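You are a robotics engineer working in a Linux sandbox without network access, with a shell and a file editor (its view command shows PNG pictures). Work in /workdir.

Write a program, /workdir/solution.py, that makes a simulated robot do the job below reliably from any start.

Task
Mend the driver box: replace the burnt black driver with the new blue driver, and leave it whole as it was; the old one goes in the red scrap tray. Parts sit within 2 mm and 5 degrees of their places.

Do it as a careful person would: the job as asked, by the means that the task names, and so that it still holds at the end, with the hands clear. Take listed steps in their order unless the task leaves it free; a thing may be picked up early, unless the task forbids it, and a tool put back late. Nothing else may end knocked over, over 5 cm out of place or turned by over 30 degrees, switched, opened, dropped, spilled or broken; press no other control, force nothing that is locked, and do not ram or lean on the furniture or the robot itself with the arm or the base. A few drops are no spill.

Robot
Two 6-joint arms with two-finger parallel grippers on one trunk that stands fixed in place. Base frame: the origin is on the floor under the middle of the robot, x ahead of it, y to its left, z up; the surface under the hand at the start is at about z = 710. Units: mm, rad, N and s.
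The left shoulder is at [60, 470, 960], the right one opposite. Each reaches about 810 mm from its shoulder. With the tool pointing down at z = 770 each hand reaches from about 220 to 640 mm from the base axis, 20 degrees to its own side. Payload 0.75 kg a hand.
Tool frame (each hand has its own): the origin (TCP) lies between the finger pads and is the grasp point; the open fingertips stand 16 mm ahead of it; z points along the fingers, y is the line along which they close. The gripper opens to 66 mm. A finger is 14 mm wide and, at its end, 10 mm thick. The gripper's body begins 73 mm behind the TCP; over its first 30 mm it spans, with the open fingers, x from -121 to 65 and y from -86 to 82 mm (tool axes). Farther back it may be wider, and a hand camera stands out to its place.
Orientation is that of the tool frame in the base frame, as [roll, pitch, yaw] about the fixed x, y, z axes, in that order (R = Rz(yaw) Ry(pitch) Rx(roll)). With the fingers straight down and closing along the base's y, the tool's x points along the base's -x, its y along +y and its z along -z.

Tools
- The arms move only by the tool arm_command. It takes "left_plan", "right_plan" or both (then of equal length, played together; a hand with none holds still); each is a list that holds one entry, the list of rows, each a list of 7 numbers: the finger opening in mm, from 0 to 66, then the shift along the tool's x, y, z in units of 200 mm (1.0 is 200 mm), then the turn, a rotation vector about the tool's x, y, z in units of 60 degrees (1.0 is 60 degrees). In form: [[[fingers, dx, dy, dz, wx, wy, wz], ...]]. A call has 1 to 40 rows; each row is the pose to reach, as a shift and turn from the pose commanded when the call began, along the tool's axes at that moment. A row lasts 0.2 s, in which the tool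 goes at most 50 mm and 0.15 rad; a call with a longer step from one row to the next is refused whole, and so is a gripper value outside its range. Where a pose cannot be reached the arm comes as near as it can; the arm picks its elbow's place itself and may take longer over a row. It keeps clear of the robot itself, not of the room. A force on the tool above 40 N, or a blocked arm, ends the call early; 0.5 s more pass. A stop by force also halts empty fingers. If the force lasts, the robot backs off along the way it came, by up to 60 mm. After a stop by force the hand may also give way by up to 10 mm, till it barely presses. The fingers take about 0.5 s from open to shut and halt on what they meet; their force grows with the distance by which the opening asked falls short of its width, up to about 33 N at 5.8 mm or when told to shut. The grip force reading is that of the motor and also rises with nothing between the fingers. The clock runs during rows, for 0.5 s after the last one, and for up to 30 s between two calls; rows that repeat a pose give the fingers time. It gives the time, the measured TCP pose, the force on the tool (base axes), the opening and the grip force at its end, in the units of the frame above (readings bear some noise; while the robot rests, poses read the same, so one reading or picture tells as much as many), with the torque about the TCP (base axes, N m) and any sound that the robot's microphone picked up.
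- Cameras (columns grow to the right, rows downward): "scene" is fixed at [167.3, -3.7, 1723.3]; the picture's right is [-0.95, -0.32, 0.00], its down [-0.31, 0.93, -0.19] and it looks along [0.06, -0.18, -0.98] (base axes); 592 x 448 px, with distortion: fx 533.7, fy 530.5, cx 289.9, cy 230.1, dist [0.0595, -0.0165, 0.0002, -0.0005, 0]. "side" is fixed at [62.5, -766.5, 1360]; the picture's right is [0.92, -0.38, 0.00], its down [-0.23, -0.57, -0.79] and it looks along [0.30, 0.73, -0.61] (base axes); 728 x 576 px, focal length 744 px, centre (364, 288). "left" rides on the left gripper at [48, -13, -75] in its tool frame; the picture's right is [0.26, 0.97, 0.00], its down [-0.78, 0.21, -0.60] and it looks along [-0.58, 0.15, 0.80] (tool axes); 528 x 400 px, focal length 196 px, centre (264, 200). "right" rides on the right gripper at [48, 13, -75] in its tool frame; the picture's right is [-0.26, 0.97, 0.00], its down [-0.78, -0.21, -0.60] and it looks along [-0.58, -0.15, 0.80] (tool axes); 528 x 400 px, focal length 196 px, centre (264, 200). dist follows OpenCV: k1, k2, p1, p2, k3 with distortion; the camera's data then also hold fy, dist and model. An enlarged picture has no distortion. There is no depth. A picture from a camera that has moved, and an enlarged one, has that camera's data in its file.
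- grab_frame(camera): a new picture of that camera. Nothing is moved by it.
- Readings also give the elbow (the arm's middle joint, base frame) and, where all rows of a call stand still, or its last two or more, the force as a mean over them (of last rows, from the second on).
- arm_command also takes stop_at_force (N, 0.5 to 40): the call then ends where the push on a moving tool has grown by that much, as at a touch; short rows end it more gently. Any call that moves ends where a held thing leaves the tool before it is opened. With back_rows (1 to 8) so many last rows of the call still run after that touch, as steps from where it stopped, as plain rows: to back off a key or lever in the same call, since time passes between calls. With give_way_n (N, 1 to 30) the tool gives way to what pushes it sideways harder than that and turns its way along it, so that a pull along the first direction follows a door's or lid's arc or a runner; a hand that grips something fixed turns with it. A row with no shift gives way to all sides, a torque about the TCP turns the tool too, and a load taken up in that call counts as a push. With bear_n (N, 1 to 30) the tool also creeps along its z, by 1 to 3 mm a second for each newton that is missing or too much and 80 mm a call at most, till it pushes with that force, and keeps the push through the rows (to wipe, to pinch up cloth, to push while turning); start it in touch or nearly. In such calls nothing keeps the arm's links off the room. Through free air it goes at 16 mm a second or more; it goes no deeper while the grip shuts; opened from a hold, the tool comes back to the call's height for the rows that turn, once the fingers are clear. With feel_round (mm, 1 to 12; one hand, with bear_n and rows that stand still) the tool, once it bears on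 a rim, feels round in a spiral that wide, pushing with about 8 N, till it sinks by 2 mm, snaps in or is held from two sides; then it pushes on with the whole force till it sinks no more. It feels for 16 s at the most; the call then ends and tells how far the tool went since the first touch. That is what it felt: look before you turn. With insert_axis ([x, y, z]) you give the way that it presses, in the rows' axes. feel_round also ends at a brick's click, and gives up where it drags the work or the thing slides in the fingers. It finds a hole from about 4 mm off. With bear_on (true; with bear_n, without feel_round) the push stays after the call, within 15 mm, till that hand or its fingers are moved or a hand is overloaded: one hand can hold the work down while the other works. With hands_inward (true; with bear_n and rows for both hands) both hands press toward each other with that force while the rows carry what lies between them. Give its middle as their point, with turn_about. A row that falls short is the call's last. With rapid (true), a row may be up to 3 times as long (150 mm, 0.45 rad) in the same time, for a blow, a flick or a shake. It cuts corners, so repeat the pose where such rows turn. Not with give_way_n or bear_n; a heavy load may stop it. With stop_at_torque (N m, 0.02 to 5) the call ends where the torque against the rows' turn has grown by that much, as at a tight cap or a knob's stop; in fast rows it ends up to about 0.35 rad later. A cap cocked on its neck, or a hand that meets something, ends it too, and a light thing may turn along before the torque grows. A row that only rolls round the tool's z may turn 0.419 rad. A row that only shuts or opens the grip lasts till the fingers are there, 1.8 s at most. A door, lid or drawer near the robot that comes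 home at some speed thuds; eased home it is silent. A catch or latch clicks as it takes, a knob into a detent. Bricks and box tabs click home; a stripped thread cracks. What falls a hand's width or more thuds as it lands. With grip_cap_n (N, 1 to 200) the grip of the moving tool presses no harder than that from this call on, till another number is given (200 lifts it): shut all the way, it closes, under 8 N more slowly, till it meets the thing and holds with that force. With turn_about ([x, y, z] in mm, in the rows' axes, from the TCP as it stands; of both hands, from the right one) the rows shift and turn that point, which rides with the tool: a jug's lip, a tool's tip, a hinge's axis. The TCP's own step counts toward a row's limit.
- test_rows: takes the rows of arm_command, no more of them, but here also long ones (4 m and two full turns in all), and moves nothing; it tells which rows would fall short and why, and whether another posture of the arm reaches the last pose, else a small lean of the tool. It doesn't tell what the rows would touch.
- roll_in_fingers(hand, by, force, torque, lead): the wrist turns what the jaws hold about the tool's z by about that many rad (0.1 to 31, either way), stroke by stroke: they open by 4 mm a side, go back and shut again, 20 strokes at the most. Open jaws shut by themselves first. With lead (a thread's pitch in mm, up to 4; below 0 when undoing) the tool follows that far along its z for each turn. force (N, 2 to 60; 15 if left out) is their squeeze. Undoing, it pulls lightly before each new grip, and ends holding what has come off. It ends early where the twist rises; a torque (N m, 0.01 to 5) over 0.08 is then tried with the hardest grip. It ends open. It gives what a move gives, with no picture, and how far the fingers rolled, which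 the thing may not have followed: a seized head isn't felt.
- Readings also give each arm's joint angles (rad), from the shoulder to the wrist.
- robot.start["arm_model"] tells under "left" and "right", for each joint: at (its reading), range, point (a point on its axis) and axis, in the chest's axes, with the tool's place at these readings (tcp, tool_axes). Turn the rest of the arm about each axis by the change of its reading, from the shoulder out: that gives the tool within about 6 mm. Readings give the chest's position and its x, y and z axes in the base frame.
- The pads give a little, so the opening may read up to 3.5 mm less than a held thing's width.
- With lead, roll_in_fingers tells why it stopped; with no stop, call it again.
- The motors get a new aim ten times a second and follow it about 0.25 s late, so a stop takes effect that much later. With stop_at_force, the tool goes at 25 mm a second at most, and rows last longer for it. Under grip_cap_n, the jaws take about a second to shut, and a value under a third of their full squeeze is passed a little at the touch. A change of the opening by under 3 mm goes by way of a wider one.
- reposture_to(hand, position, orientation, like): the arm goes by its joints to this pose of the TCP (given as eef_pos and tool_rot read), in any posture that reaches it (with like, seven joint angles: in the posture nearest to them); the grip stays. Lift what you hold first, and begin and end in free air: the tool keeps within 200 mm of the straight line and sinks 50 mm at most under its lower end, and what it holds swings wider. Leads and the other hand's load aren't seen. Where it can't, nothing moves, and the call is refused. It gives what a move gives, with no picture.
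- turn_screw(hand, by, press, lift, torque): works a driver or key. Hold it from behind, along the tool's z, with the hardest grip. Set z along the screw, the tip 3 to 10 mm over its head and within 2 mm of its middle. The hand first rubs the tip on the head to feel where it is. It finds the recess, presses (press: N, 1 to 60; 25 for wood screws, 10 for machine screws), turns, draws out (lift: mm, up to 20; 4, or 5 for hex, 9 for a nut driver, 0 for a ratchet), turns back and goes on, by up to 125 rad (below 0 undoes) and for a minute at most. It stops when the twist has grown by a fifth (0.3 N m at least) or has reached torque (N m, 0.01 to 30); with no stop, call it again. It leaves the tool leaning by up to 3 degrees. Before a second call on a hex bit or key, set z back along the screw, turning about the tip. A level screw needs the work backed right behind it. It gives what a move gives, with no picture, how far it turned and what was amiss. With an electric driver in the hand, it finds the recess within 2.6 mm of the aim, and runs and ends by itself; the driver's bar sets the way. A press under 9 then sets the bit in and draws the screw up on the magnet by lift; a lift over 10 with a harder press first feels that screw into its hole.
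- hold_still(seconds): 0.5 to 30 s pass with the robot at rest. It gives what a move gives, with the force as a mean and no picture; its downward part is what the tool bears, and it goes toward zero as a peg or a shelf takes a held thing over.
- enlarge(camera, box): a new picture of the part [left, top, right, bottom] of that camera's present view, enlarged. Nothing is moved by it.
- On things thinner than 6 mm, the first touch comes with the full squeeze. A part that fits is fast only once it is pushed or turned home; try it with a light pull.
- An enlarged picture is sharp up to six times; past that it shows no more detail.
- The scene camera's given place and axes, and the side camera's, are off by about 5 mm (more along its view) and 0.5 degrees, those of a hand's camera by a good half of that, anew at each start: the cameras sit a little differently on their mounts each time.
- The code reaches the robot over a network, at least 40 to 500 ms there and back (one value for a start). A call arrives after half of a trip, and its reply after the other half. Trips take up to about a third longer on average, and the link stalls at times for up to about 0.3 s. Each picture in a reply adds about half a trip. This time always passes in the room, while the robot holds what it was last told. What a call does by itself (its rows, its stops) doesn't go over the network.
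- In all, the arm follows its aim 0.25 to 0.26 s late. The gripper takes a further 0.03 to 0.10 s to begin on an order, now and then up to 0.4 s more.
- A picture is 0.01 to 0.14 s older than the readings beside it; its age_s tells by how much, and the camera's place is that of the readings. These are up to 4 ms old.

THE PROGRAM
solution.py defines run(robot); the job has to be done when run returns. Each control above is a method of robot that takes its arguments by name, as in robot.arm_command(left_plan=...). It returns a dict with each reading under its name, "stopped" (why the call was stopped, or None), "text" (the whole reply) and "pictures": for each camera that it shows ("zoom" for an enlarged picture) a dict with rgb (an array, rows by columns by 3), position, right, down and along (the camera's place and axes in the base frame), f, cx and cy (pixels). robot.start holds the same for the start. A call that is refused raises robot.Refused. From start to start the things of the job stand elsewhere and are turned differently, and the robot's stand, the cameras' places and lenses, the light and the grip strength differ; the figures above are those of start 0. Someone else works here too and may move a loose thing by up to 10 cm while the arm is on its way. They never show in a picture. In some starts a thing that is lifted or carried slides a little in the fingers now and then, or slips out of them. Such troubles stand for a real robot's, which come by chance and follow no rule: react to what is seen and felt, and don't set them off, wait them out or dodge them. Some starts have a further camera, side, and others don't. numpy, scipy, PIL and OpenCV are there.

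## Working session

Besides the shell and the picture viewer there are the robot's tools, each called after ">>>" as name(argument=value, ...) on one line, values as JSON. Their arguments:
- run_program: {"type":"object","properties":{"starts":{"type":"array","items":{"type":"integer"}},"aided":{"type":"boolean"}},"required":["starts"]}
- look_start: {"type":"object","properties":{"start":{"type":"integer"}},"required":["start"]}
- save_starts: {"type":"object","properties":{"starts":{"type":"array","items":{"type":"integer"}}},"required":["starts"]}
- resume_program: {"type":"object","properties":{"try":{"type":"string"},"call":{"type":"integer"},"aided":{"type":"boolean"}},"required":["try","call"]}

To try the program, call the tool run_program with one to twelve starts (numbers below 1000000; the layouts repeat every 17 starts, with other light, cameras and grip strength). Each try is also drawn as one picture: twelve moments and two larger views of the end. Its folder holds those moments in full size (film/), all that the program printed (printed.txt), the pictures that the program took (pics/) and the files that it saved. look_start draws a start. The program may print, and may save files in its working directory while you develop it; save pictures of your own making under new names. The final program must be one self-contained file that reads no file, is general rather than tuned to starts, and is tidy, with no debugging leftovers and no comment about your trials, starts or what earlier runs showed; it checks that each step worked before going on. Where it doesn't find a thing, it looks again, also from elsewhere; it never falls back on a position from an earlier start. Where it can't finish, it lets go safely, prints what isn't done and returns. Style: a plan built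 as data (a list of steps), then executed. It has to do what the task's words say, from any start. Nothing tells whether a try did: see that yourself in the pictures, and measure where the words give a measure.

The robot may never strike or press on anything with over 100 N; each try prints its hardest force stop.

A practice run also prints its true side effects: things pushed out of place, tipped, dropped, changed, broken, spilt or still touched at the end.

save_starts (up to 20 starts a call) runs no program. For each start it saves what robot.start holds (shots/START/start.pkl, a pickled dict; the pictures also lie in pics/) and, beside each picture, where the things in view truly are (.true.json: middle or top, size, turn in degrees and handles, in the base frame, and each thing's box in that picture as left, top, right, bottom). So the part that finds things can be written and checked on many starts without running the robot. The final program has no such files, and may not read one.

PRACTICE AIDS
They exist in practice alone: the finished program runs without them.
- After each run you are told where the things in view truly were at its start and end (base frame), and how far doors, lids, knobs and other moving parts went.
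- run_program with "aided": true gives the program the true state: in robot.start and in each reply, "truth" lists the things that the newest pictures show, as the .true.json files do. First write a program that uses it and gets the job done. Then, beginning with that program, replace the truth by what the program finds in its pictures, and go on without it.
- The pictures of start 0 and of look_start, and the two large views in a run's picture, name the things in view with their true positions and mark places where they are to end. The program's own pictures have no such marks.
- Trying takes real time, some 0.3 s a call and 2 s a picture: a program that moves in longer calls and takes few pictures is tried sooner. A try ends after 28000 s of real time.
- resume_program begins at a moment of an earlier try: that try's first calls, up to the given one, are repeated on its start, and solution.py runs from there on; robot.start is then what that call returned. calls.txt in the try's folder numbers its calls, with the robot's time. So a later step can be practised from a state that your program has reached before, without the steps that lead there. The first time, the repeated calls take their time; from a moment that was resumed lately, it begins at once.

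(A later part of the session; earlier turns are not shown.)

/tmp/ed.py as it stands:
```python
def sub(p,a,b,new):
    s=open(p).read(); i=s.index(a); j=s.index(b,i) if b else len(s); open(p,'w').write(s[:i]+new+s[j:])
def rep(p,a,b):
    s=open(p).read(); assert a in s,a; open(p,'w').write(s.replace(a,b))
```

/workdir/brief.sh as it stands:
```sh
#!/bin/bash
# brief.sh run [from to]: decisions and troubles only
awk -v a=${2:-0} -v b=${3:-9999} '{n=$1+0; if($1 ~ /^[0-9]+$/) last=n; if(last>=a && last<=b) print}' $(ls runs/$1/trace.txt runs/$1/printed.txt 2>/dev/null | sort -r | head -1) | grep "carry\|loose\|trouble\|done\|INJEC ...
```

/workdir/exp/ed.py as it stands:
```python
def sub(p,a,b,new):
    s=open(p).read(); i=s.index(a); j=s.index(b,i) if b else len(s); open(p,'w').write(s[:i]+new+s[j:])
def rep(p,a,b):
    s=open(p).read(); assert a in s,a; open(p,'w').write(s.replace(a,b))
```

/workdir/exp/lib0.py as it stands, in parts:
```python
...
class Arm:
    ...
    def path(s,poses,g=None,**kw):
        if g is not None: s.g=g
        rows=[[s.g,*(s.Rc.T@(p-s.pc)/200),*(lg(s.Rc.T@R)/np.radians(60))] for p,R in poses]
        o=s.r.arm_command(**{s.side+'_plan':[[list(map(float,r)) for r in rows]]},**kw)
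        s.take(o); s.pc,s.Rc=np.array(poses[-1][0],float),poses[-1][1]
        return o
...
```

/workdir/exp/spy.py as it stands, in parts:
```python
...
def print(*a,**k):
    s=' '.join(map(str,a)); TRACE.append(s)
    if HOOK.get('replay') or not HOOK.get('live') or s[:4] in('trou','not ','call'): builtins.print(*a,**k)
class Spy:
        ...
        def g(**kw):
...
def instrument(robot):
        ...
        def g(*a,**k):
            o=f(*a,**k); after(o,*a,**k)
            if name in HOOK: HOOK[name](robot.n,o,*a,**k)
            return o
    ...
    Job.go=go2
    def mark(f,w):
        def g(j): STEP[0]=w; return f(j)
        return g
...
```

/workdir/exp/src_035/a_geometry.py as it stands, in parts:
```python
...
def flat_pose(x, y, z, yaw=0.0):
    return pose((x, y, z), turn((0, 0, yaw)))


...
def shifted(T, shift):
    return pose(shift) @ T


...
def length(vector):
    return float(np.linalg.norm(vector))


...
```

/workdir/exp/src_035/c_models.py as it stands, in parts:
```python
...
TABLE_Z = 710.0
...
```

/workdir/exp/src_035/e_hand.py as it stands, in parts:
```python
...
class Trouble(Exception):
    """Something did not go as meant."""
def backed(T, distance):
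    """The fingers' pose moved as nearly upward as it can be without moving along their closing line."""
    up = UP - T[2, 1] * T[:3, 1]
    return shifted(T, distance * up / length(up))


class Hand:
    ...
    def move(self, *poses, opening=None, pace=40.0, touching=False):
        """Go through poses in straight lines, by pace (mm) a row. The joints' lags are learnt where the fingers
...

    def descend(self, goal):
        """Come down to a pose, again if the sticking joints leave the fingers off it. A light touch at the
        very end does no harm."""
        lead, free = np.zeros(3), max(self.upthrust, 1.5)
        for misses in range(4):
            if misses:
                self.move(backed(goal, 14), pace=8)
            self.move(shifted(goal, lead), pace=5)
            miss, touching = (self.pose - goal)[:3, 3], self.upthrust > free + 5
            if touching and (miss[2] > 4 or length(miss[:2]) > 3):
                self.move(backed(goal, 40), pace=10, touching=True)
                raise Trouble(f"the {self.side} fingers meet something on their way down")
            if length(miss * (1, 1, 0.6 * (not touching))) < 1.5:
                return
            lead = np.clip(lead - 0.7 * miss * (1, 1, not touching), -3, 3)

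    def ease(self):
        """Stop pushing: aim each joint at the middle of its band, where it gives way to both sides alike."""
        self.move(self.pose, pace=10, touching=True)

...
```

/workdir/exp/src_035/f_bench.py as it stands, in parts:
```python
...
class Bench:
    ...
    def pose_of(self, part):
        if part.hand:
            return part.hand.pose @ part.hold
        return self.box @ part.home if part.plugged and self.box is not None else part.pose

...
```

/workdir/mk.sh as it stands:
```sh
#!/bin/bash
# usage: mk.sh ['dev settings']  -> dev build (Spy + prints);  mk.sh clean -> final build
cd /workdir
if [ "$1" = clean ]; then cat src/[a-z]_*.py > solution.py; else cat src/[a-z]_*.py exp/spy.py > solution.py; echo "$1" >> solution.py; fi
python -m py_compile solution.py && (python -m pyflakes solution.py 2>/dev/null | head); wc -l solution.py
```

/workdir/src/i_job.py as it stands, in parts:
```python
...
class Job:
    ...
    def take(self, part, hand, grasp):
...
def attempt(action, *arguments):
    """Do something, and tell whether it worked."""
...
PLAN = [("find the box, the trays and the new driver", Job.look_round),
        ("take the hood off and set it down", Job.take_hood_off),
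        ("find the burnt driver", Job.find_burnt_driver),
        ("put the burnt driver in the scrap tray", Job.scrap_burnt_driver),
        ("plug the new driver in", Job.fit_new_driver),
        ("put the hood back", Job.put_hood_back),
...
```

>>> run_program(starts=[212,216], aided=true)

```text
start 212: the program ran to its end; ended at 293 s after 117 calls; force stops 0; side effects: none; picture: runs/037_start212/film.png
truly, at the start (base frame, mm): blue driver middle [455.0, -3.0, 768.0], turned -90.0 degrees; blue driver middle [455.0, -41.0, 768.0], turned -90.0 degrees; blue driver middle [563.0, -56.0, 722.0], turned -75.0 degrees; blue driver middle [455.0, -117.0, 768.0], turned -90.0 degrees; white slotted hood middle [455.0, -60.0, 770.0], turned -90.0 degrees; burnt black driver middle [455.0, -79.0, 768.0], turned -90.0 degrees; red scrap tray top [405.0, -260.0, 714.0], turned -90.0 degrees; green spares tray middle [405.0, 130.0, 714.0], turned -90.0 degrees; stepper driver box middle [455.0, -60.0, 736.0], turned -90.0 degrees; red scrap tray middle [405.0, -260.0, 722.0], turned -90.0 degrees
truly, at the end (base frame, mm): blue driver middle [455.0, -3.0, 768.0], turned -90.0 degrees; blue driver middle [455.0, -41.0, 768.0], turned -90.0 degrees; blue driver middle [455.0, -79.0, 767.0], turned -90.0 degrees; blue driver middle [455.0, -117.0, 768.0], turned -90.0 degrees; white slotted hood middle [455.0, -60.0, 770.0], turned -90.0 degrees; burnt black driver middle [409.0, -256.0, 726.0], turned -121.0 degrees; red scrap tray top [405.0, -260.0, 714.0], turned -90.0 degrees; red scrap tray middle [405.0, -260.0, 722.0], turned -90.0 degrees; green spares tray middle [405.0, 130.0, 714.0], turned -90.0 degrees; stepper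 driver box middle [455.0, -60.0, 736.0], turned -90.0 degrees
calls 117 pics 42 robot time 293.1 real 405 cpu 72

start 216: the program ran to its end; ended at 443 s after 173 calls; force stops 0; side effects: none; picture: runs/037_start216/film.png
truly, at the start (base frame, mm): blue driver middle [355.0, 97.0, 768.0], turned -90.0 degrees; blue driver middle [355.0, 59.0, 768.0], turned -90.0 degrees; blue driver middle [455.0, 139.0, 722.0], turned -45.0 degrees; blue driver middle [355.0, -17.0, 768.0], turned -90.0 degrees; white slotted hood middle [355.0, 40.0, 770.0], turned -90.0 degrees; burnt black driver middle [355.0, 21.0, 768.0], turned -90.0 degrees; red scrap tray top [305.0, -160.0, 714.0], turned -90.0 degrees; red scrap tray middle [305.0, -160.0, 722.0], turned -90.0 degrees; stepper driver box middle [355.0, 40.0, 736.0], turned -90.0 degrees; green spares tray middle [305.0, 230.0, 714.0], turned -90.0 degrees; leaflet middle [629.0, -51.0, 843.0], turned -98.0 degrees
truly, at the end (base frame, mm): blue driver middle [358.0, 95.0, 768.0], turned -91.0 degrees; blue driver middle [357.0, 57.0, 768.0], turned -91.0 degrees; blue driver middle [357.0, 19.0, 767.0], turned -91.0 degrees; blue driver middle [356.0, -19.0, 768.0], turned -91.0 degrees; white slotted hood middle [357.0, 38.0, 770.0], turned -91.0 degrees; burnt black driver middle [309.0, -158.0, 726.0], turned -121.0 degrees; red scrap tray top [305.0, -160.0, 714.0], turned -90.0 degrees; green spares tray middle [305.0, 230.0, 714.0], turned -90.0 degrees; red scrap tray middle [305.0, -160.0, 722.0], turned -90.0 degrees; stepper driver box middle [357.0, 38.0, 736.0], turned -91.0 degrees
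trouble: the left arm stopped: stopped in row 5 (left hand): the held thing left the tool; the commanded pose is now the measured one
trouble: the hood slipped out of the fingers
trouble: the box is not where it was
trouble: the left arm stopped: stopped in row 8 (left hand): the held thing left the tool; the commanded pose is now the measured one
trouble: the hood slipped out of the fingers
calls 173 pics 61 robot time 443.1 real 614 cpu 117
```

```bash
cd /workdir; ./brief.sh 037_start212 58 100 'move r' | head -30;  ./brief.sh 037_start216 0 999 | cut -c1-120| head -60
```

```text
58 157.5 move r 1 (407 -258 745 y-30 t175) miss [0.3 0.1 0.1 | 0.0 0.0 0.0] w 11.7 Fz 0.2
60 161.3 move r 1 (407 -258 790 y-30 t175) miss [0.6 1.3 3.0 | 0.4 -0.2 0.2] w 24.0 Fz -3.1
61 161.3 loose burnt driver right True (406 -256 714 y-30 t0) [([409.0, -256.0, 726.0], -31.0, 0)]
done: put the burnt driver in the scrap tray
61 161.3 carry new driver right grasp (-4 0 31 y180 t155) firm True to (454 -80 755 y0 t0) True
62 171.1 move r 18 (558 -57 801 y-165 t155) miss [-0.9 -1.8 -6.4 | -0.8 0.7 0.2] w 24.0 Fz 2.1
63 171.1 loose new driver right True (559 -51 710 y16 t0) [([563.0, -56.0, 722.0], 15.0, 0)]
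64 173.9 move r 1 (556 -52 765 y-164 t155) miss [0.7 0.2 3.1 | 0.6 -0.2 -0.1] w 24.0 Fz 2.5
65 173.9 loose new driver right True (558 -50 710 y16 t0) [([563.0, -56.0, 722.0], 15.0, 0)]
66 177.3 move r 1 (555 -51 741 y-164 t155) miss [-1.0 0.2 -1.4 | -0.2 0.4 -0.0] w 24.0 Fz 1.2
67 178.6 move r 1 (554 -51 740 y-164 t155) miss [0.9 0.5 2.4 | 0.0 -0.1 -0.1] w 24.0 Fz 0.2
69 182.2 move r 1 (555 -51 781 y-164 t155) miss [0.1 0.1 -1.2 | -0.3 0.0 0.2] w 12.1 Fz -2.7
70 182.2 carry new driver right grasp (-4 0 32 y180 t155) firm True to (454 -80 755 y0 t0) True
71 187.0 move r 11 (450 -80 827 y180 t155) miss [0.1 -0.5 2.6 | 0.3 -0.6 0.3] w 12.1 Fz 1.6
73 200.3 move r 1 (450 -80 802 y180 t155) miss [1.1 3.2 2.3 | 0.3 -0.0 0.1] w 12.1 Fz 1.7
75 203.3 move r 1 (450 -80 791 y180 t156) miss [1.8 0.1 1.8 | 0.0 0.0 -0.1] w 12.1 Fz 2.7
77 205.8 move r 1 (449 -80 802 y180 t155) miss [-0.7 -2.2 1.0 | -0.5 -0.0 -0.1] w 12.1 Fz -2.2
78 207.6 move r 1 (449 -80 791 y180 t155) miss [0.3 -0.4 1.2 | -0.2 -0.2 -0.2] w 12.1 Fz 2.4
[80] ['heard: snap'] None
83 219.7 move r 1 (450 -80 831 y-180 t155) miss [-0.4 -1.0 -2.8 | -0.3 0.3 -0.2] w 23.9 Fz -2.7
done: plug the new driver in
84 219.7 carry hood right grasp (0 2 34 y-90 t170) firm True to (454 -61 752 y-180 t0) True
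85 227.4 move r 13 (524 -271 804 y89 t170) miss [0.8 2.6 2.4 | 0.7 -0.2 -0.3] w 66.1 Fz 1.8
86 227.4 loose hood right True (526 -275 710 y179 t0) [([525.0, -268.0, 727.0], -1.0, 0)]
87 231.3 move r 1 (526 -277 768 y89 t170) miss [-0.3 -0.6 -1.8 | 0.0 0.5 -0.1] w 66.1 Fz 1.7
88 231.3 loose hood right True (527 -275 710 y179 t0) [([525.0, -268.0, 727.0], -1.0, 0)]
89 235.0 move r 1 (527 -277 744 y89 t170) miss [1.7 0.0 1.2 | -0.1 -0.4 -0.1] w 66.1 Fz 1.7
90 236.4 move r 1 (527 -277 758 y89 t170) miss [-1.4 -0.3 -1.1 | -0.1 0.3 -0.1] w 66.1 Fz -2.5
91 238.1 move r 1 (526 -277 743 y89 t170) miss [-0.9 -0.2 -0.4 | -0.1 0.2 0.3] w 66.1 Fz 1.3
92 239.5 move r 1 (527 -277 758 y89 t170) miss [-0.7 -1.1 -2.0 | -0.2 -0.0 0.0] w 66.1 Fz -2.5
19  55.1 loose new driver scene True (462 153 710 y45 t0) [([455.0, 139.0, 722.0], 45.0, 0)]
done: find the box, the trays and the new driver
19  55.1 carry hood left grasp (0 0 34 y90 t180) firm True to (537 333 710 y0 t0) True
[32] ['heard: pop'] None
[36] [] stopped in row 5 (left hand): the held thing left the tool; the commanded pose is now the measured one
trouble: the left arm stopped: stopped in row 5 (left hand): the held thing left the tool; the commanded pose is now the
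trouble: the hood slipped out of the fingers
42 102.1 loose hood scene True (365 53 752 y1 t0) [([358.0, 40.0, 774.0], 1.0, 3)]
trouble: the box is not where it was
46 119.1 carry hood left grasp (0 2 34 y-90 t170) firm True to (538 333 710 y0 t0) True
48 130.7 loose hood left True (374 58 752 y1 t0) [([358.0, 40.0, 774.0], 1.0, 3)]
50 133.5 loose hood left True (373 56 752 y1 t0) [([358.0, 40.0, 774.0], 1.0, 3)]
63 156.5 carry hood left grasp (0 2 35 y-90 t170) firm True to (538 333 710 y0 t0) True
71 174.3 loose hood left True (538 333 710 y0 t0) [([524.0, 320.0, 727.0], 1.0, 0)]
done: take the hood off and set it down
done: find the burnt driver
73 180.4 carry burnt driver right grasp (-3 0 31 y180 t160) firm True to (315 -145 714 y-30 t0) True
[83] ['heard: pop'] None
84 224.7 carry burnt driver right grasp (-3 0 31 y180 t160) firm True to (315 -145 714 y-30 t0) True
92 241.3 loose burnt driver right True (316 -143 714 y-30 t0) [([309.0, -158.0, 726.0], -31.0, 0)]
done: put the burnt driver in the scrap tray
92 241.3 carry new driver left grasp (1 0 30 y180 t180) firm True to (363 34 755 y0 t0) True
95 254.8 loose new driver left True (465 157 710 y45 t0) [([455.0, 139.0, 722.0], 45.0, 0)]
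97 257.8 loose new driver left True (465 156 710 y45 t0) [([455.0, 139.0, 722.0], 45.0, 0)]
104 269.4 carry new driver left grasp (0 -0 29 y179 t180) firm True to (363 34 755 y0 t0) True
[117] ['heard: snap'] None
done: plug the new driver in
121 299.7 carry hood left grasp (0 1 34 y-90 t175) firm True to (363 53 752 y0 t0) True
123 305.4 loose hood left True (532 340 710 y1 t0) [([524.0, 320.0, 727.0], 1.0, 0)]
125 308.8 loose hood left True (532 340 710 y1 t0) [([524.0, 320.0, 727.0], 1.0, 0)]
130 317.0 carry hood left grasp (0 1 35 y-90 t175) firm True to (363 53 752 y0 t0) True
[131] [] stopped in row 8 (left hand): the held thing left the tool; the commanded pose is now the measured one
trouble: the left arm stopped: stopped in row 8 (left hand): the held thing left the tool; the commanded pose is now the
trouble: the hood slipped out of the fingers
138 327.5 loose hood scene True (536 331 710 y-8 t0) [([530.0, 314.0, 727.0], -8.0, 0)]
144 372.8 carry hood left grasp (0 1 34 y-90 t175) firm True to (364 51 752 y-1 t0) True
147 388.8 loose hood left True (544 333 710 y-9 t0) [([530.0, 314.0, 727.0], -8.0, 0)]
149 391.7 loose hood left True (544 333 710 y-9 t0) [([530.0, 314.0, 727.0], -8.0, 0)]
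156 403.3 carry hood left grasp (-0 0 33 y-90 t175) firm True to (364 51 752 y-1 t0) True
[168] ['heard: snap'] None
done: put the hood back
done: move the hands clear
calls 173 pics 61 robot time 443.1 real 614 cpu 117
```

```bash
cd /workdir; python - <<'E'
import sys; sys.path.insert(0,'exp')
from ed import *
p='exp/spy.py'
rep(p,"    def mark(f,w):",'''    if 'far' in INJECT:
        fit_new=PLAN[4][1]; state={}
        def far_first(j):
            b=j.bench; p=b.spare
            if not state:
                state['done']=1
                if b.box[0,3]>430 and rng.random()<INJECT['far'][1]:
                    r=rng.uniform(*INJECT['far'][0]); xy=np.array([60,-470])+r*np.array([np.cos(.68),np.sin(.68)])
                    goals=[flat_pose(*xy,TABLE_Z,y) for y in np.radians(range(0,360,5))]
                    ok=attempt(j.bring,p,lambda:(goals,0.0),lambda:length(b.pose_of(p)[:2,3]-xy)<22)
                    print('   INJECT far',r,ok); p.doubted=True
                else:
                    print('   INJECT steep pinch'); own,pin=p.grasps,G['pinches']; p.grasps=list(own)
                    def steep(T):
                        def ok(g):
                            F=T@g.pose; ways=[(F[:3,3]-h.chain.shoulder)[:2] for h in j.hands]; w=min(ways,key=length)
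                            return F[2,2]>-np.cos(np.radians(44)) and F[:2,2]@w/length(w)/length(F[:2,2])>np.cos(.2)
                        return [g._replace(cost=g.cost-40) for g in pin(T) if ok(g)]
                    G['pinches']=steep; take=Job.take
                    def take2(j,*a): G['pinches']=pin; return take(j,*a)
                    Job.take=take2
            return fit_new(j)
        PLAN[4]=(PLAN[4][0],far_first)
    def mark(f,w):''')
E
./mk.sh "INJECT={'far':((708,722),.6)}; STEPS=(0,1,2,3,4)"
```

```text
2167 solution.py
```

>>> run_program(starts=[212,217,222,178,171,215,223,218], aided=true)

```text
start 212: the program ran to its end; ended at 446 s after 167 calls; force stops 0; side effects: none; picture: runs/038_start212/film.png
truly, at the start (base frame, mm): blue driver middle [455.0, -3.0, 768.0], turned -90.0 degrees; blue driver middle [455.0, -41.0, 768.0], turned -90.0 degrees; blue driver middle [563.0, -56.0, 722.0], turned -75.0 degrees; blue driver middle [455.0, -117.0, 768.0], turned -90.0 degrees; white slotted hood middle [455.0, -60.0, 770.0], turned -90.0 degrees; burnt black driver middle [455.0, -79.0, 768.0], turned -90.0 degrees; red scrap tray top [405.0, -260.0, 714.0], turned -90.0 degrees; green spares tray middle [405.0, 130.0, 714.0], turned -90.0 degrees; stepper driver box middle [455.0, -60.0, 736.0], turned -90.0 degrees; red scrap tray middle [405.0, -260.0, 722.0], turned -90.0 degrees
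truly, at the end (base frame, mm): blue driver middle [455.0, -3.0, 768.0], turned -90.0 degrees; blue driver middle [455.0, -41.0, 768.0], turned -90.0 degrees; blue driver middle [455.0, -79.0, 767.0], turned -90.0 degrees; blue driver middle [455.0, -117.0, 768.0], turned -90.0 degrees; white slotted hood middle [524.0, -268.0, 727.0], turned -91.0 degrees; burnt black driver middle [408.0, -258.0, 726.0], turned -120.0 degrees; red scrap tray top [405.0, -260.0, 714.0], turned -90.0 degrees; stepper driver box middle [455.0, -60.0, 736.0], turned -90.0 degrees; red scrap tray middle [405.0, -260.0, 722.0], turned -90.0 degrees; green spares tray middle [405.0, 130.0, 714.0], turned -90.0 degrees; leaflet middle [767.0, -89.0, 843.0], turned -94.0 degrees
calls 167 pics 53 robot time 445.5 real 626 cpu 118

start 217: the program ran to its end; ended at 377 s after 148 calls; force stops 0; side effects: none; picture: runs/038_start217/film.png
truly, at the start (base frame, mm): blue driver middle [455.0, -53.0, 768.0], turned -90.0 degrees; blue driver middle [455.0, -91.0, 768.0], turned -90.0 degrees; blue driver middle [555.0, 23.0, 722.0], turned 77.0 degrees; blue driver middle [455.0, -167.0, 768.0], turned -90.0 degrees; white slotted hood middle [455.0, -110.0, 770.0], turned -90.0 degrees; burnt black driver middle [455.0, -129.0, 768.0], turned -90.0 degrees; red scrap tray top [405.0, -310.0, 714.0], turned -90.0 degrees; red scrap tray middle [405.0, -310.0, 722.0], turned -90.0 degrees; green spares tray middle [405.0, 80.0, 714.0], turned -90.0 degrees; stepper driver box middle [455.0, -110.0, 736.0], turned -90.0 degrees; leaflet middle [774.0, -189.0, 843.0], turned -87.0 degrees
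truly, at the end (base frame, mm): blue driver middle [455.0, -53.0, 768.0], turned -90.0 degrees; blue driver middle [455.0, -91.0, 768.0], turned -90.0 degrees; blue driver middle [455.0, -129.0, 767.0], turned -90.0 degrees; blue driver middle [455.0, -167.0, 768.0], turned -90.0 degrees; white slotted hood middle [565.0, -246.0, 727.0], turned -90.0 degrees; burnt black driver middle [406.0, -312.0, 726.0], turned -90.0 degrees; red scrap tray top [405.0, -310.0, 714.0], turned -90.0 degrees; stepper driver box middle [455.0, -110.0, 736.0], turned -90.0 degrees; red scrap tray middle [405.0, -310.0, 722.0], turned -90.0 degrees; green spares tray middle [405.0, 80.0, 714.0], turned -90.0 degrees; leaflet middle [774.0, -189.0, 843.0], turned -87.0 degrees
calls 148 pics 47 robot time 376.7 real 581 cpu 125

start 222: the program ran to its end; ended at 284 s after 97 calls; force stops 0; side effects: none; picture: runs/038_start222/film.png
truly, at the start (base frame, mm): blue driver middle [455.0, -3.0, 768.0], turned -90.0 degrees; blue driver middle [455.0, -41.0, 768.0], turned -90.0 degrees; blue driver middle [554.0, -67.0, 722.0], turned 93.0 degrees; blue driver middle [455.0, -117.0, 768.0], turned -90.0 degrees; white slotted hood middle [455.0, -60.0, 770.0], turned -90.0 degrees; burnt black driver middle [455.0, -79.0, 768.0], turned -90.0 degrees; red scrap tray top [405.0, -260.0, 714.0], turned -90.0 degrees; red scrap tray middle [405.0, -260.0, 722.0], turned -90.0 degrees; stepper driver box middle [455.0, -60.0, 736.0], turned -90.0 degrees; green spares tray middle [405.0, 130.0, 714.0], turned -90.0 degrees
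truly, at the end (base frame, mm): blue driver middle [455.0, -3.0, 768.0], turned -90.0 degrees; blue driver middle [455.0, -41.0, 768.0], turned -90.0 degrees; blue driver middle [455.0, -79.0, 767.0], turned -90.0 degrees; blue driver middle [455.0, -117.0, 768.0], turned -90.0 degrees; white slotted hood middle [524.0, -266.0, 727.0], turned -90.0 degrees; burnt black driver middle [402.0, -261.0, 726.0], turned -90.0 degrees; red scrap tray top [405.0, -260.0, 714.0], turned -90.0 degrees; stepper driver box middle [455.0, -60.0, 736.0], turned -90.0 degrees; red scrap tray middle [405.0, -260.0, 722.0], turned -90.0 degrees; green spares tray middle [405.0, 130.0, 714.0], turned -90.0 degrees; leaflet middle [745.0, -3.0, 843.0], turned -74.0 degrees
calls 97 pics 36 robot time 282.8 real 450 cpu 88

start 178: the program ran to its end; ended at 227 s after 90 calls; force stops 0; side effects: none; picture: runs/038_start178/film.png
truly, at the start (base frame, mm): blue driver middle [455.0, -3.0, 768.0], turned -90.0 degrees; blue driver middle [455.0, -41.0, 768.0], turned -90.0 degrees; blue driver middle [563.0, -56.0, 722.0], turned -75.0 degrees; blue driver middle [455.0, -117.0, 768.0], turned -90.0 degrees; white slotted hood middle [455.0, -60.0, 770.0], turned -90.0 degrees; burnt black driver middle [455.0, -79.0, 768.0], turned -90.0 degrees; red scrap tray top [405.0, -260.0, 714.0], turned -90.0 degrees; red scrap tray middle [405.0, -260.0, 722.0], turned -90.0 degrees; green spares tray middle [405.0, 130.0, 714.0], turned -90.0 degrees; stepper driver box middle [455.0, -60.0, 736.0], turned -90.0 degrees
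truly, at the end (base frame, mm): blue driver middle [455.0, -3.0, 768.0], turned -90.0 degrees; blue driver middle [455.0, -41.0, 768.0], turned -90.0 degrees; blue driver middle [455.0, -79.0, 767.0], turned -90.0 degrees; blue driver middle [455.0, -117.0, 768.0], turned -90.0 degrees; white slotted hood middle [527.0, -268.0, 727.0], turned -91.0 degrees; burnt black driver middle [411.0, -251.0, 726.0], turned -121.0 degrees; red scrap tray top [405.0, -260.0, 714.0], turned -90.0 degrees; stepper driver box middle [455.0, -60.0, 736.0], turned -90.0 degrees; red scrap tray middle [405.0, -260.0, 722.0], turned -90.0 degrees; green spares tray middle [405.0, 130.0, 714.0], turned -90.0 degrees; leaflet middle [767.0, -89.0, 843.0], turned -94.0 degrees
calls 90 pics 34 robot time 226.4 real 382 cpu 70

start 171: the program ran to its end; ended at 435 s after 141 calls; force stops 0; side effects: none; picture: runs/038_start171/film.png
truly, at the start (base frame, mm): blue driver middle [455.0, -3.0, 768.0], turned -90.0 degrees; blue driver middle [455.0, -41.0, 768.0], turned -90.0 degrees; blue driver middle [554.0, -67.0, 722.0], turned 93.0 degrees; blue driver middle [455.0, -117.0, 768.0], turned -90.0 degrees; white slotted hood middle [455.0, -60.0, 770.0], turned -90.0 degrees; burnt black driver middle [455.0, -79.0, 768.0], turned -90.0 degrees; red scrap tray top [405.0, -260.0, 714.0], turned -90.0 degrees; red scrap tray middle [405.0, -260.0, 722.0], turned -90.0 degrees; green spares tray middle [405.0, 130.0, 714.0], turned -90.0 degrees; stepper driver box middle [455.0, -60.0, 736.0], turned -90.0 degrees
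truly, at the end (base frame, mm): blue driver middle [455.0, -3.0, 768.0], turned -90.0 degrees; blue driver middle [455.0, -41.0, 768.0], turned -90.0 degrees; blue driver middle [455.0, -79.0, 767.0], turned -90.0 degrees; blue driver middle [455.0, -117.0, 768.0], turned -89.0 degrees; white slotted hood middle [521.0, -261.0, 727.0], turned -89.0 degrees; burnt black driver middle [405.0, -256.0, 726.0], turned -90.0 degrees; red scrap tray top [405.0, -260.0, 714.0], turned -90.0 degrees; stepper driver box middle [455.0, -60.0, 736.0], turned -90.0 degrees; red scrap tray middle [405.0, -260.0, 722.0], turned -90.0 degrees; green spares tray middle [405.0, 130.0, 714.0], turned -90.0 degrees; leaflet middle [745.0, -3.0, 843.0], turned -74.0 degrees
trouble: the right arm stopped: stopped in row 5 (right hand): the held thing left the tool; the commanded pose is now the measured one
trouble: the hood slipped out of the fingers
trouble: the fingers shut to 0 mm, which is not on the new driver
calls 141 pics 51 robot time 434.6 real 727 cpu 206

start 215: the program ran to its end; ended at 318 s after 121 calls; force stops 0; side effects: none; picture: runs/038_start215/film.png
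truly, at the start (base frame, mm): blue driver middle [455.0, 47.0, 768.0], turned -90.0 degrees; blue driver middle [455.0, 9.0, 768.0], turned -90.0 degrees; blue driver middle [497.0, -148.0, 722.0], turned 172.0 degrees; blue driver middle [455.0, -67.0, 768.0], turned -90.0 degrees; white slotted hood middle [455.0, -10.0, 770.0], turned -90.0 degrees; burnt black driver middle [455.0, -29.0, 768.0], turned -90.0 degrees; red scrap tray top [405.0, -210.0, 714.0], turned -90.0 degrees; stepper driver box middle [455.0, -10.0, 736.0], turned -90.0 degrees; green spares tray middle [405.0, 180.0, 714.0], turned -90.0 degrees; red scrap tray middle [405.0, -210.0, 722.0], turned -90.0 degrees
truly, at the end (base frame, mm): blue driver middle [455.0, 47.0, 768.0], turned -90.0 degrees; blue driver middle [455.0, 9.0, 768.0], turned -90.0 degrees; blue driver middle [455.0, -29.0, 767.0], turned -90.0 degrees; blue driver middle [455.0, -67.0, 768.0], turned -90.0 degrees; white slotted hood middle [527.0, 201.0, 727.0], turned -89.0 degrees; burnt black driver middle [402.0, -203.0, 726.0], turned -120.0 degrees; red scrap tray top [405.0, -210.0, 714.0], turned -90.0 degrees; stepper driver box middle [455.0, -10.0, 736.0], turned -90.0 degrees; red scrap tray middle [405.0, -210.0, 722.0], turned -90.0 degrees; green spares tray middle [405.0, 180.0, 714.0], turned -90.0 degrees; leaflet middle [759.0, 7.0, 843.0], turned -91.0 degrees
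calls 121 pics 43 robot time 318.0 real 513 cpu 95

start 223: the program ran to its end; ended at 229 s after 83 calls; force stops 0; side effects: none; picture: runs/038_start223/film.png
truly, at the start (base frame, mm): blue driver middle [355.0, 47.0, 768.0], turned -90.0 degrees; blue driver middle [355.0, 9.0, 768.0], turned -90.0 degrees; blue driver middle [481.0, -77.0, 722.0], turned 46.0 degrees; blue driver middle [355.0, -67.0, 768.0], turned -90.0 degrees; white slotted hood middle [355.0, -10.0, 770.0], turned -90.0 degrees; burnt black driver middle [355.0, -29.0, 768.0], turned -90.0 degrees; red scrap tray top [305.0, -210.0, 714.0], turned -90.0 degrees; green spares tray middle [305.0, 180.0, 714.0], turned -90.0 degrees; stepper driver box middle [355.0, -10.0, 736.0], turned -90.0 degrees; red scrap tray middle [305.0, -210.0, 722.0], turned -90.0 degrees; leaflet middle [660.0, -89.0, 843.0], turned -92.0 degrees
truly, at the end (base frame, mm): blue driver middle [356.0, 46.0, 768.0], turned -90.0 degrees; blue driver middle [356.0, 8.0, 768.0], turned -90.0 degrees; blue driver middle [356.0, -30.0, 767.0], turned -90.0 degrees; blue driver middle [356.0, -68.0, 768.0], turned -90.0 degrees; white slotted hood middle [463.0, 166.0, 727.0], turned -90.0 degrees; burnt black driver middle [306.0, -209.0, 726.0], turned -89.0 degrees; red scrap tray top [305.0, -210.0, 714.0], turned -90.0 degrees; stepper driver box middle [356.0, -11.0, 736.0], turned -90.0 degrees; red scrap tray middle [305.0, -210.0, 722.0], turned -90.0 degrees; green spares tray middle [305.0, 180.0, 714.0], turned -90.0 degrees; leaflet middle [660.0, -89.0, 843.0], turned -92.0 degrees
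calls 83 pics 30 robot time 228.9 real 382 cpu 85

start 218: the program ran to its end; ended at 272 s after 111 calls; force stops 0; side effects: none; picture: runs/038_start218/film.png
truly, at the start (base frame, mm): blue driver middle [405.0, -3.0, 768.0], turned -90.0 degrees; blue driver middle [405.0, -41.0, 768.0], turned -90.0 degrees; blue driver middle [463.0, 144.0, 722.0], turned -170.0 degrees; blue driver middle [405.0, -117.0, 768.0], turned -90.0 degrees; white slotted hood middle [405.0, -60.0, 770.0], turned -90.0 degrees; burnt black driver middle [405.0, -79.0, 768.0], turned -90.0 degrees; red scrap tray top [355.0, -260.0, 714.0], turned -90.0 degrees; red scrap tray middle [355.0, -260.0, 722.0], turned -90.0 degrees; green spares tray middle [355.0, 130.0, 714.0], turned -90.0 degrees; stepper driver box middle [405.0, -60.0, 736.0], turned -90.0 degrees; leaflet middle [658.0, -169.0, 843.0], turned -91.0 degrees
truly, at the end (base frame, mm): blue driver middle [405.0, -3.0, 768.0], turned -90.0 degrees; blue driver middle [405.0, -41.0, 768.0], turned -90.0 degrees; blue driver middle [405.0, -79.0, 767.0], turned -90.0 degrees; blue driver middle [405.0, -117.0, 768.0], turned -90.0 degrees; white slotted hood middle [479.0, -272.0, 727.0], turned -89.0 degrees; burnt black driver middle [358.0, -254.0, 726.0], turned -96.0 degrees; red scrap tray top [355.0, -260.0, 714.0], turned -90.0 degrees; stepper driver box middle [405.0, -60.0, 736.0], turned -90.0 degrees; red scrap tray middle [355.0, -260.0, 722.0], turned -90.0 degrees; green spares tray middle [355.0, 130.0, 714.0], turned -90.0 degrees; leaflet middle [658.0, -169.0, 843.0], turned -91.0 degrees
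calls 111 pics 35 robot time 272.0 real 422 cpu 65
```

```bash
cd /workdir; for s in 212 217 171; do echo == $s; awk '/done: put the burnt/{f=1} f' runs/038_start$s/trace.txt | grep "carry\|loose\|trouble\|INJECT" | sed 's/^ *//; s/new driver //; s/firm //' | cut -c1-110 | awk '!/loose/||c[$3 $4 int($1/6)]++<1' | head -24; done; for s in 222 178 215 223 218; do grep -A40 INJECT runs/038_start$s/trace.txt | grep "INJECT\|carry" | head -3 | sed 's/^ *//; s/new driver //; s/firm //' | cut -c1-90; done
```

```text
== 212
65 170.4 carry right grasp (-4 0 31 y180 t155) True to (349 -131 710 y-60 t0) False
67 186.5 loose right True (559 -51 710 y16 t0) [([563.0, -56.0, 722.0], 15.0, 0)]
74 198.5 carry right grasp (-4 0 31 y180 t155) True to (349 -166 710 y-60 t0) False
82 219.1 loose right True (351 -167 710 y-60 t0) [([350.0, -171.0, 722.0], -61.0, 0)]
82 219.1 carry right grasp (8 -0 30 y-0 t140) False to (612 -24 710 y-140 t0) True
85 238.2 loose right True (342 -174 710 y-60 t0) [([350.0, -171.0, 722.0], -61.0, 0)]
96 256.3 carry right grasp (8 -0 30 y-1 t140) False to (349 -131 710 y120 t0) False
105 282.9 loose right True (351 -132 710 y119 t0) [([349.0, -137.0, 722.0], 118.0, 0)]
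105 282.9 carry right grasp (8 -0 30 y-0 t140) False to (612 -24 710 y-140 t0) True
109 290.6 loose right True (351 -132 710 y119 t0) [([349.0, -137.0, 722.0], 118.0, 0)]
114 299.0 carry right grasp (12 0 35 y-1 t141) False to (612 -24 710 y-135 t0) True
123 328.4 loose right True (616 -21 710 y-133 t0) [([623.0, -26.0, 722.0], 226.0, 0)]
INJECT far 710.0469577666388 True
126 337.9 loose scene True (622 -27 710 y-134 t0) [([623.0, -26.0, 722.0], 226.0, 0)]
126 337.9 carry right grasp (9 -0 29 y-0 t135) False to (349 -131 710 y120 t0) False
128 354.9 loose right True (616 -21 710 y-133 t0) [([623.0, -26.0, 722.0], 226.0, 0)]
135 366.9 carry right grasp (8 -0 31 y0 t135) False to (349 -131 710 y120 t0) False
143 390.1 loose right True (352 -131 710 y120 t0) [([350.0, -136.0, 722.0], 118.0, 0)]
143 390.1 carry right grasp (0 0 31 y180 t175) True to (454 -80 755 y0 t0) True
145 401.2 loose right True (346 -136 710 y119 t0) [([350.0, -136.0, 722.0], 118.0, 0)]
156 419.6 carry right grasp (0 0 30 y-180 t176) True to (454 -80 755 y0 t0) True
== 217
62 162.3 carry left grasp (6 -2 31 y163 t150) False to (360 -119 710 y150 t0) False
65 182.6 loose left True (564 18 710 y166 t0) [([555.0, 23.0, 722.0], 167.0, 0)]
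67 185.3 loose left True (565 18 710 y166 t0) [([555.0, 23.0, 722.0], 167.0, 0)]
76 197.8 carry left grasp (9 -1 31 y178 t151) False to (360 -119 710 y150 t0) False
84 216.1 loose left True (358 -117 710 y149 t0) [([345.0, -113.0, 722.0], 150.0, 0)]
84 216.1 carry right grasp (9 -3 29 y-17 t130) False to (619 -18 710 y-110 t0) True
87 238.0 loose right True (355 -123 710 y150 t0) [([345.0, -113.0, 722.0], 150.0, 0)]
94 248.3 carry right grasp (12 -0 32 y2 t138) False to (619 -18 710 y-135 t0) True
102 269.9 loose right True (624 -13 710 y-135 t0) [([616.0, -8.0, 722.0], 225.0, 0)]
INJECT far 719.1642124018138 True
105 278.5 loose scene True (626 -18 710 y-135 t0) [([616.0, -8.0, 722.0], 225.0, 0)]
105 278.5 carry right grasp (9 -0 29 y-0 t135) False to (360 -154 710 y120 t0) False
109 297.5 loose right True (624 -13 710 y-135 t0) [([616.0, -8.0, 722.0], 225.0, 0)]
114 304.6 carry right grasp (9 0 28 y0 t134) False to (360 -154 710 y120 t0) False
122 326.1 loose right True (362 -152 710 y120 t0) [([352.0, -141.0, 722.0], 120.0, 0)]
122 326.1 carry right grasp (1 0 30 y180 t180) True to (465 -138 755 y-0 t0) True
126 339.4 loose right True (357 -148 710 y120 t0) [([352.0, -141.0, 722.0], 120.0, 0)]
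137 354.2 carry right grasp (1 0 30 y180 t179) True to (465 -138 755 y-0 t0) True
== 171
84 252.8 carry right grasp (5 0 31 y180 t160) True to (340 -136 710 y120 t0) False
86 268.4 loose right True (542 -75 710 y-176 t0) [([554.0, -67.0, 722.0], 183.0, 0)]
trouble: the fingers shut to 0 mm, which is not on the new driver
INJECT far 708.2657219037601 False
104 295.5 loose scene True (547 -64 721 y-173 t100) [([559.0, -71.0, 718.0], 7.0, 100)]
104 295.5 carry right grasp (1 -17 15 y-113 t105) False to (346 -147 721 y30 t100) False
106 336.7 loose right True (552 -70 721 y-174 t100) [([559.0, -71.0, 718.0], 7.0, 100)]
108 339.2 loose right True (553 -70 721 y-173 t100) [([559.0, -71.0, 718.0], 7.0, 100)]
113 346.3 carry right grasp (0 -17 15 y-90 t105) False to (339 -168 712 y-150 t15) False
121 393.1 loose right True (339 -166 710 y-153 t0) [([350.0, -159.0, 722.0], 205.0, 0)]
121 393.1 carry right grasp (0 0 31 y-0 t175) True to (445 -85 755 y0 t0) True
130 411.4 carry right grasp (-1 -0 30 y-0 t175) True to (445 -85 755 y0 t0) True
INJECT steep pinch
59 188.0 carry right grasp (5 0 31 y180 t160) True to (351 -67 710 y120 t0) False
68 216.0 carry right grasp (4 0 30 y-180 t160) True to (351 -67 710 y120 t0) False
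INJECT steep pinch
58 166.7 carry right grasp (-4 0 31 y180 t155) True to (451 -80 755 y-0 t0) True
67 185.2 carry right grasp (-3 0 33 y180 t155) True to (451 -80 755 y-0 t0) True
INJECT far 720.3132161811636 True
80 205.8 carry right grasp (9 -0 29 y-0 t130) False to (355 -114 710 y120 t0) False
89 232.9 carry right grasp (9 -0 28 y-0 t130) False to (355 -114 710 y120 t0) False
INJECT steep pinch
61 183.2 carry right grasp (2 0 31 y180 t175) True to (341 -21 755 y0 t0) True
72 205.7 carry right grasp (3 0 30 y180 t175) True to (341 -21 755 y0 t0) True
INJECT steep pinch
66 161.2 carry left grasp (0 0 31 y180 t175) True to (306 -15 710 y-90 t0) False
76 193.5 carry left grasp (1 -0 30 y180 t176) True to (306 -15 710 y-90 t0) False
```

```bash
cd /workdir; awk '{n=$1+0; if($1 ~ /^[0-9]+$/) last=n; if(last>=84 && last<=104) print}' runs/038_start171/trace.txt | sed 's/^ *//' | cut -c1-140 | head -40; grep -h "shut to\|meet something" runs/0[23]*/trace.txt | sort | uniq -c
```

```text
84 252.8 driver fit 2 1.73 (399 -264 713 y0 t0)
84 252.8 bias right [-5.4 -13.9 1.8 | -1.4 0.9 0.5]
84 252.8 loose burnt driver right True (399 -264 714 y0 t0) [([405.0, -256.0, 726.0], 0.0, 0)]
done: put the burnt driver in the scrap tray
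84 252.8 carry new driver right grasp (5 0 31 y180 t160) firm True to (340 -136 710 y120 t0) False
85 268.4 move r 18 (541 -72 801 y3 t160) miss [-3.0 -0.7 -6.2 | -0.5 0.7 -0.5] w 24.0 Fz 0.8
86 268.4 driver fit 2 1.64 (544 -74 713 y-176 t1)
86 268.4 bias right [-5.4 -13.9 -1.0 | -2.1 1.8 0.5]
86 268.4 loose new driver right True (542 -75 710 y-176 t0) [([554.0, -67.0, 722.0], 183.0, 0)]
87 271.0 move r 1 (538 -75 765 y4 t160) miss [1.3 0.5 -1.6 | -0.1 -0.1 0.4] w 24.0 Fz -3.0
88 271.0 driver fit 2 1.59 (542 -75 710 y-176 t0)
88 271.0 bias right [-5.4 -13.9 -1.2 | -2.4 1.8 0.5]
88 271.0 loose new driver right True (542 -75 710 y-176 t0) [([554.0, -67.0, 722.0], 183.0, 0)]
89 274.1 move r 1 (537 -75 741 y4 t160) miss [-1.2 -3.0 -1.2 | -0.6 0.1 0.0] w 24.0 Fz 2.2
90 275.5 move r 1 (537 -75 755 y4 t160) miss [2.1 3.0 4.4 | 0.7 -0.3 0.3] w 24.0 Fz -2.0
91 277.1 move r 1 (538 -73 742 y4 t160) miss [4.2 4.3 11.7 | 0.9 -1.2 0.1] w 24.0 Fz 6.5
92 278.3 move r 1 (537 -75 755 y4 t160) miss [0.4 -1.8 -2.5 | -0.3 0.2 0.1] w 24.1 Fz -1.1
93 279.7 move r 1 (535 -78 738 y4 t160) miss [4.6 -0.8 2.7 | 0.4 -0.4 -0.2] w 24.8 Fz 6.4
94 280.9 move r 1 (537 -75 755 y4 t160) miss [-2.4 1.6 -5.9 | -0.1 0.5 0.1] w 24.0 Fz -3.0
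95 282.3 move r 1 (534 -76 738 y4 t160) miss [0.7 1.4 0.7 | 0.1 -0.3 0.0] w 24.3 Fz 8.7
96 283.3 move r 1 (535 -74 739 y4 t160) miss [1.4 1.5 3.2 | 0.3 -0.2 -0.2] w 23.8 Fz 0.0
99 288.4 move r 1 (537 -70 791 y4 t159) miss [-0.4 1.6 -1.2 | -0.1 0.2 -0.2] w 23.6 Fz -2.2
trouble: the fingers shut to 0 mm, which is not on the new driver
INJECT far 708.2657219037601 False
100 295.5 move r 29 (300 -340 1020 y-130 t155) miss [-0.5 -2.1 9.0 | 0.3 -1.8 0.6] w 23.6 Fz 1.2
101 295.5 pattern BOX_PATTERN [('0.40', '(445 -66 752 y0 t0)'), ('-1.00', '(421 -90 752 y-66 t0)'), ('-1.00', '(421 -90 752 y-66 t0)')]
101 295.5 box fit 0.83 571 [0.4 0.7 3.7 | -0.2 0.8 -0.1]
101 295.5 box fit 0.05 38 [2.4 -3.5 -0.9 | 0.0 0.2 1.6]
101 295.5 box fit 0.05 38 [2.4 -3.5 -0.9 | 0.0 0.2 1.6]
101 295.5 box fit 0.83 571 [0.4 0.7 3.7 | -0.2 0.8 -0.1]
102 295.5 driver fit 2 0.58 (545 -82 709 y7 t2)
104 295.5 driver fit 240 1.58 (548 -64 720 y-173 t100)
104 295.5 loose new driver scene True (547 -64 721 y-173 t100) [([559.0, -71.0, 718.0], 7.0, 100)]
104 295.5 carry new driver right grasp (1 -17 15 y-113 t105) firm False to (346 -147 721 y30 t100) False
      9 trouble: the fingers shut to 0 mm, which is not on the burnt driver
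      2 trouble: the fingers shut to 0 mm, which is not on the new driver
      1 trouble: the fingers shut to 16 mm, which is not on the burnt driver
      4 trouble: the fingers shut to 17 mm, which is not on the burnt driver
      1 trouble: the fingers shut to 17 mm, which is not on the new driver
      1 trouble: the fingers shut to 18 mm, which is not on the burnt driver
      2 trouble: the fingers shut to 23 mm, which is not on the new driver
      1 trouble: the fingers shut to 8 mm, which is not on the burnt driver
      2 trouble: the right fingers meet something on their way down
```

```bash
cd /workdir; cat > /tmp/ds.py <<'E'
import glob,re,numpy as np,collections
rows=[]
for d in sorted(glob.glob('runs/029_*')+glob.glob('runs/03[045678]_*')):
    try: L=[l.strip() for l in open(d+'/trace.txt')]
    except Exception: continue
    M=[]
    for l in L:
        m=re.match(r'(\d+) +\S+ move (\w) (\d+) \((\S+) (\S+) (\S+) y(\S+) t(\S+)\) miss \[(\S+) (\S+) (\S+) \|.*w (\S+) Fz (\S+)',l)
        if m: M.append((int(m[1]),m[2],*map(float,m.groups()[3:])))
    i=1
    while i<len(M):
        a,b=M[i-1],M[i]
        if abs(a[4]-b[4]-24)<4.5 and b[0]-a[0] in(2,3) and a[10]>22 and abs(a[10]-b[10])<2 and b[10]<40 and abs(a[2]-b[2])<12 and b[4]<800:
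            g=np.array(b[2:5]); seq=[b]; j=i
            while j+2<len(M) and M[j+1][0]==M[j][0]+1 and abs(M[j+1][4]-g[2]-14)<2 : seq.append(M[j+2]); j+=2
            yaw=np.radians(b[5]); R=np.array([[np.cos(yaw),np.sin(yaw)],[-np.sin(yaw),np.cos(yaw)]])
            r=np.hypot(g[0]-60,abs(g[1]-(470 if b[1]=='l' else -470)))
            rows.append((d[5:],r,[(*(R@(np.array(s[2:4])+s[7:9]-g[:2])),s[4]+s[9]-g[2],s[11]) for s in seq])); i=j
        i+=1
print(len(rows),collections.Counter(len(r[2]) for r in rows))
for k in range(4):
    A=np.array([r[2][k] for r in rows if len(r[2])>k]); print(k,len(A),'sd',A[:,:3].std(0).round(2),'mean',A[:,:3].mean(0).round(2),'max',np.abs(A[:,:3]).max(0).round(1),'|y|>3:',(abs(A[:,1])>3).sum())
for d,r,s in rows:
    if max(abs(q[1]) for q in s)>3 or max(q[2] for q in s)>5: print(d,'r%.0f'%r,np.round(s,1).tolist())
E
python /tmp/ds.py
```

```text
194 Counter({1: 129, 3: 26, 2: 26, 4: 13})
0 194 sd [0.98 1.01 1.41] mean [-0.06  0.04  0.07] max [3.1 2.9 5.3] |y|>3: 0
1 65 sd [1.63 1.41 2.58] mean [-0.29 -0.24  0.61] max [ 5.6  5.9 12.7] |y|>3: 2
2 39 sd [0.97 1.15 1.1 ] mean [ 0.19 -0.06 -0.15] max [2.3 4.  2. ] |y|>3: 1
3 13 sd [1.33 1.47 1.99] mean [-0.54 -0.25 -0.33] max [3.1 3.6 3.7] |y|>3: 1
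029_start151 r487 [[1.3, 2.0, -2.9, 1.4], [-0.8, -3.3, 3.4, 1.3], [-1.3, -0.6, -0.3, 1.8]]
034_start180 r600 [[-1.6, 0.1, 1.4, 1.7], [1.2, -1.0, -3.2, 2.5], [-1.5, 2.7, 1.8, 0.6], [0.2, -3.6, -0.8, 2.6]]
038_start171 r619 [[-1.4, -2.9, -1.2, 2.2], [5.6, 5.9, 12.7, 6.5], [2.3, -4.0, -0.3, 6.4], [-2.3, 0.6, -2.3, 8.7]]
```

```bash
cd /workdir; python - <<'E'
import sys; sys.path.insert(0,'exp')
from ed import *
p='src/e_hand.py'
sub(p,'    def descend(self, goal):','    def ease(self):','''    def descend(self, goal):
        """Come down to a pose, again if the sticking joints leave the fingers off it. A light touch at the
        very end does no harm."""
        lead, free = np.zeros(3), max(self.upthrust, 1.5)
        for misses in range(4):
            if misses:
                self.move(backed(goal, 10), pace=8)
            self.move(shifted(goal, lead), pace=5)
            miss = (self.pose - goal)[:3, 3]
            touching = self.upthrust > free + 5 or miss[2] > 7
            if touching and (miss[2] > 4 or length(miss[:2]) > 3):
                self.move(backed(goal, 40), pace=10, touching=True)
                raise Trouble(f"the {self.side} fingers meet something on their way down")
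            miss[2] *= not touching
            if length(miss @ goal[:3, :3] / (2.2, 3.0, 2.5)) < 1:
                return
            lead = np.clip(lead - 0.5 * miss, -3, 3)

''')
E
./mk.sh
```

```text
2169 solution.py
```

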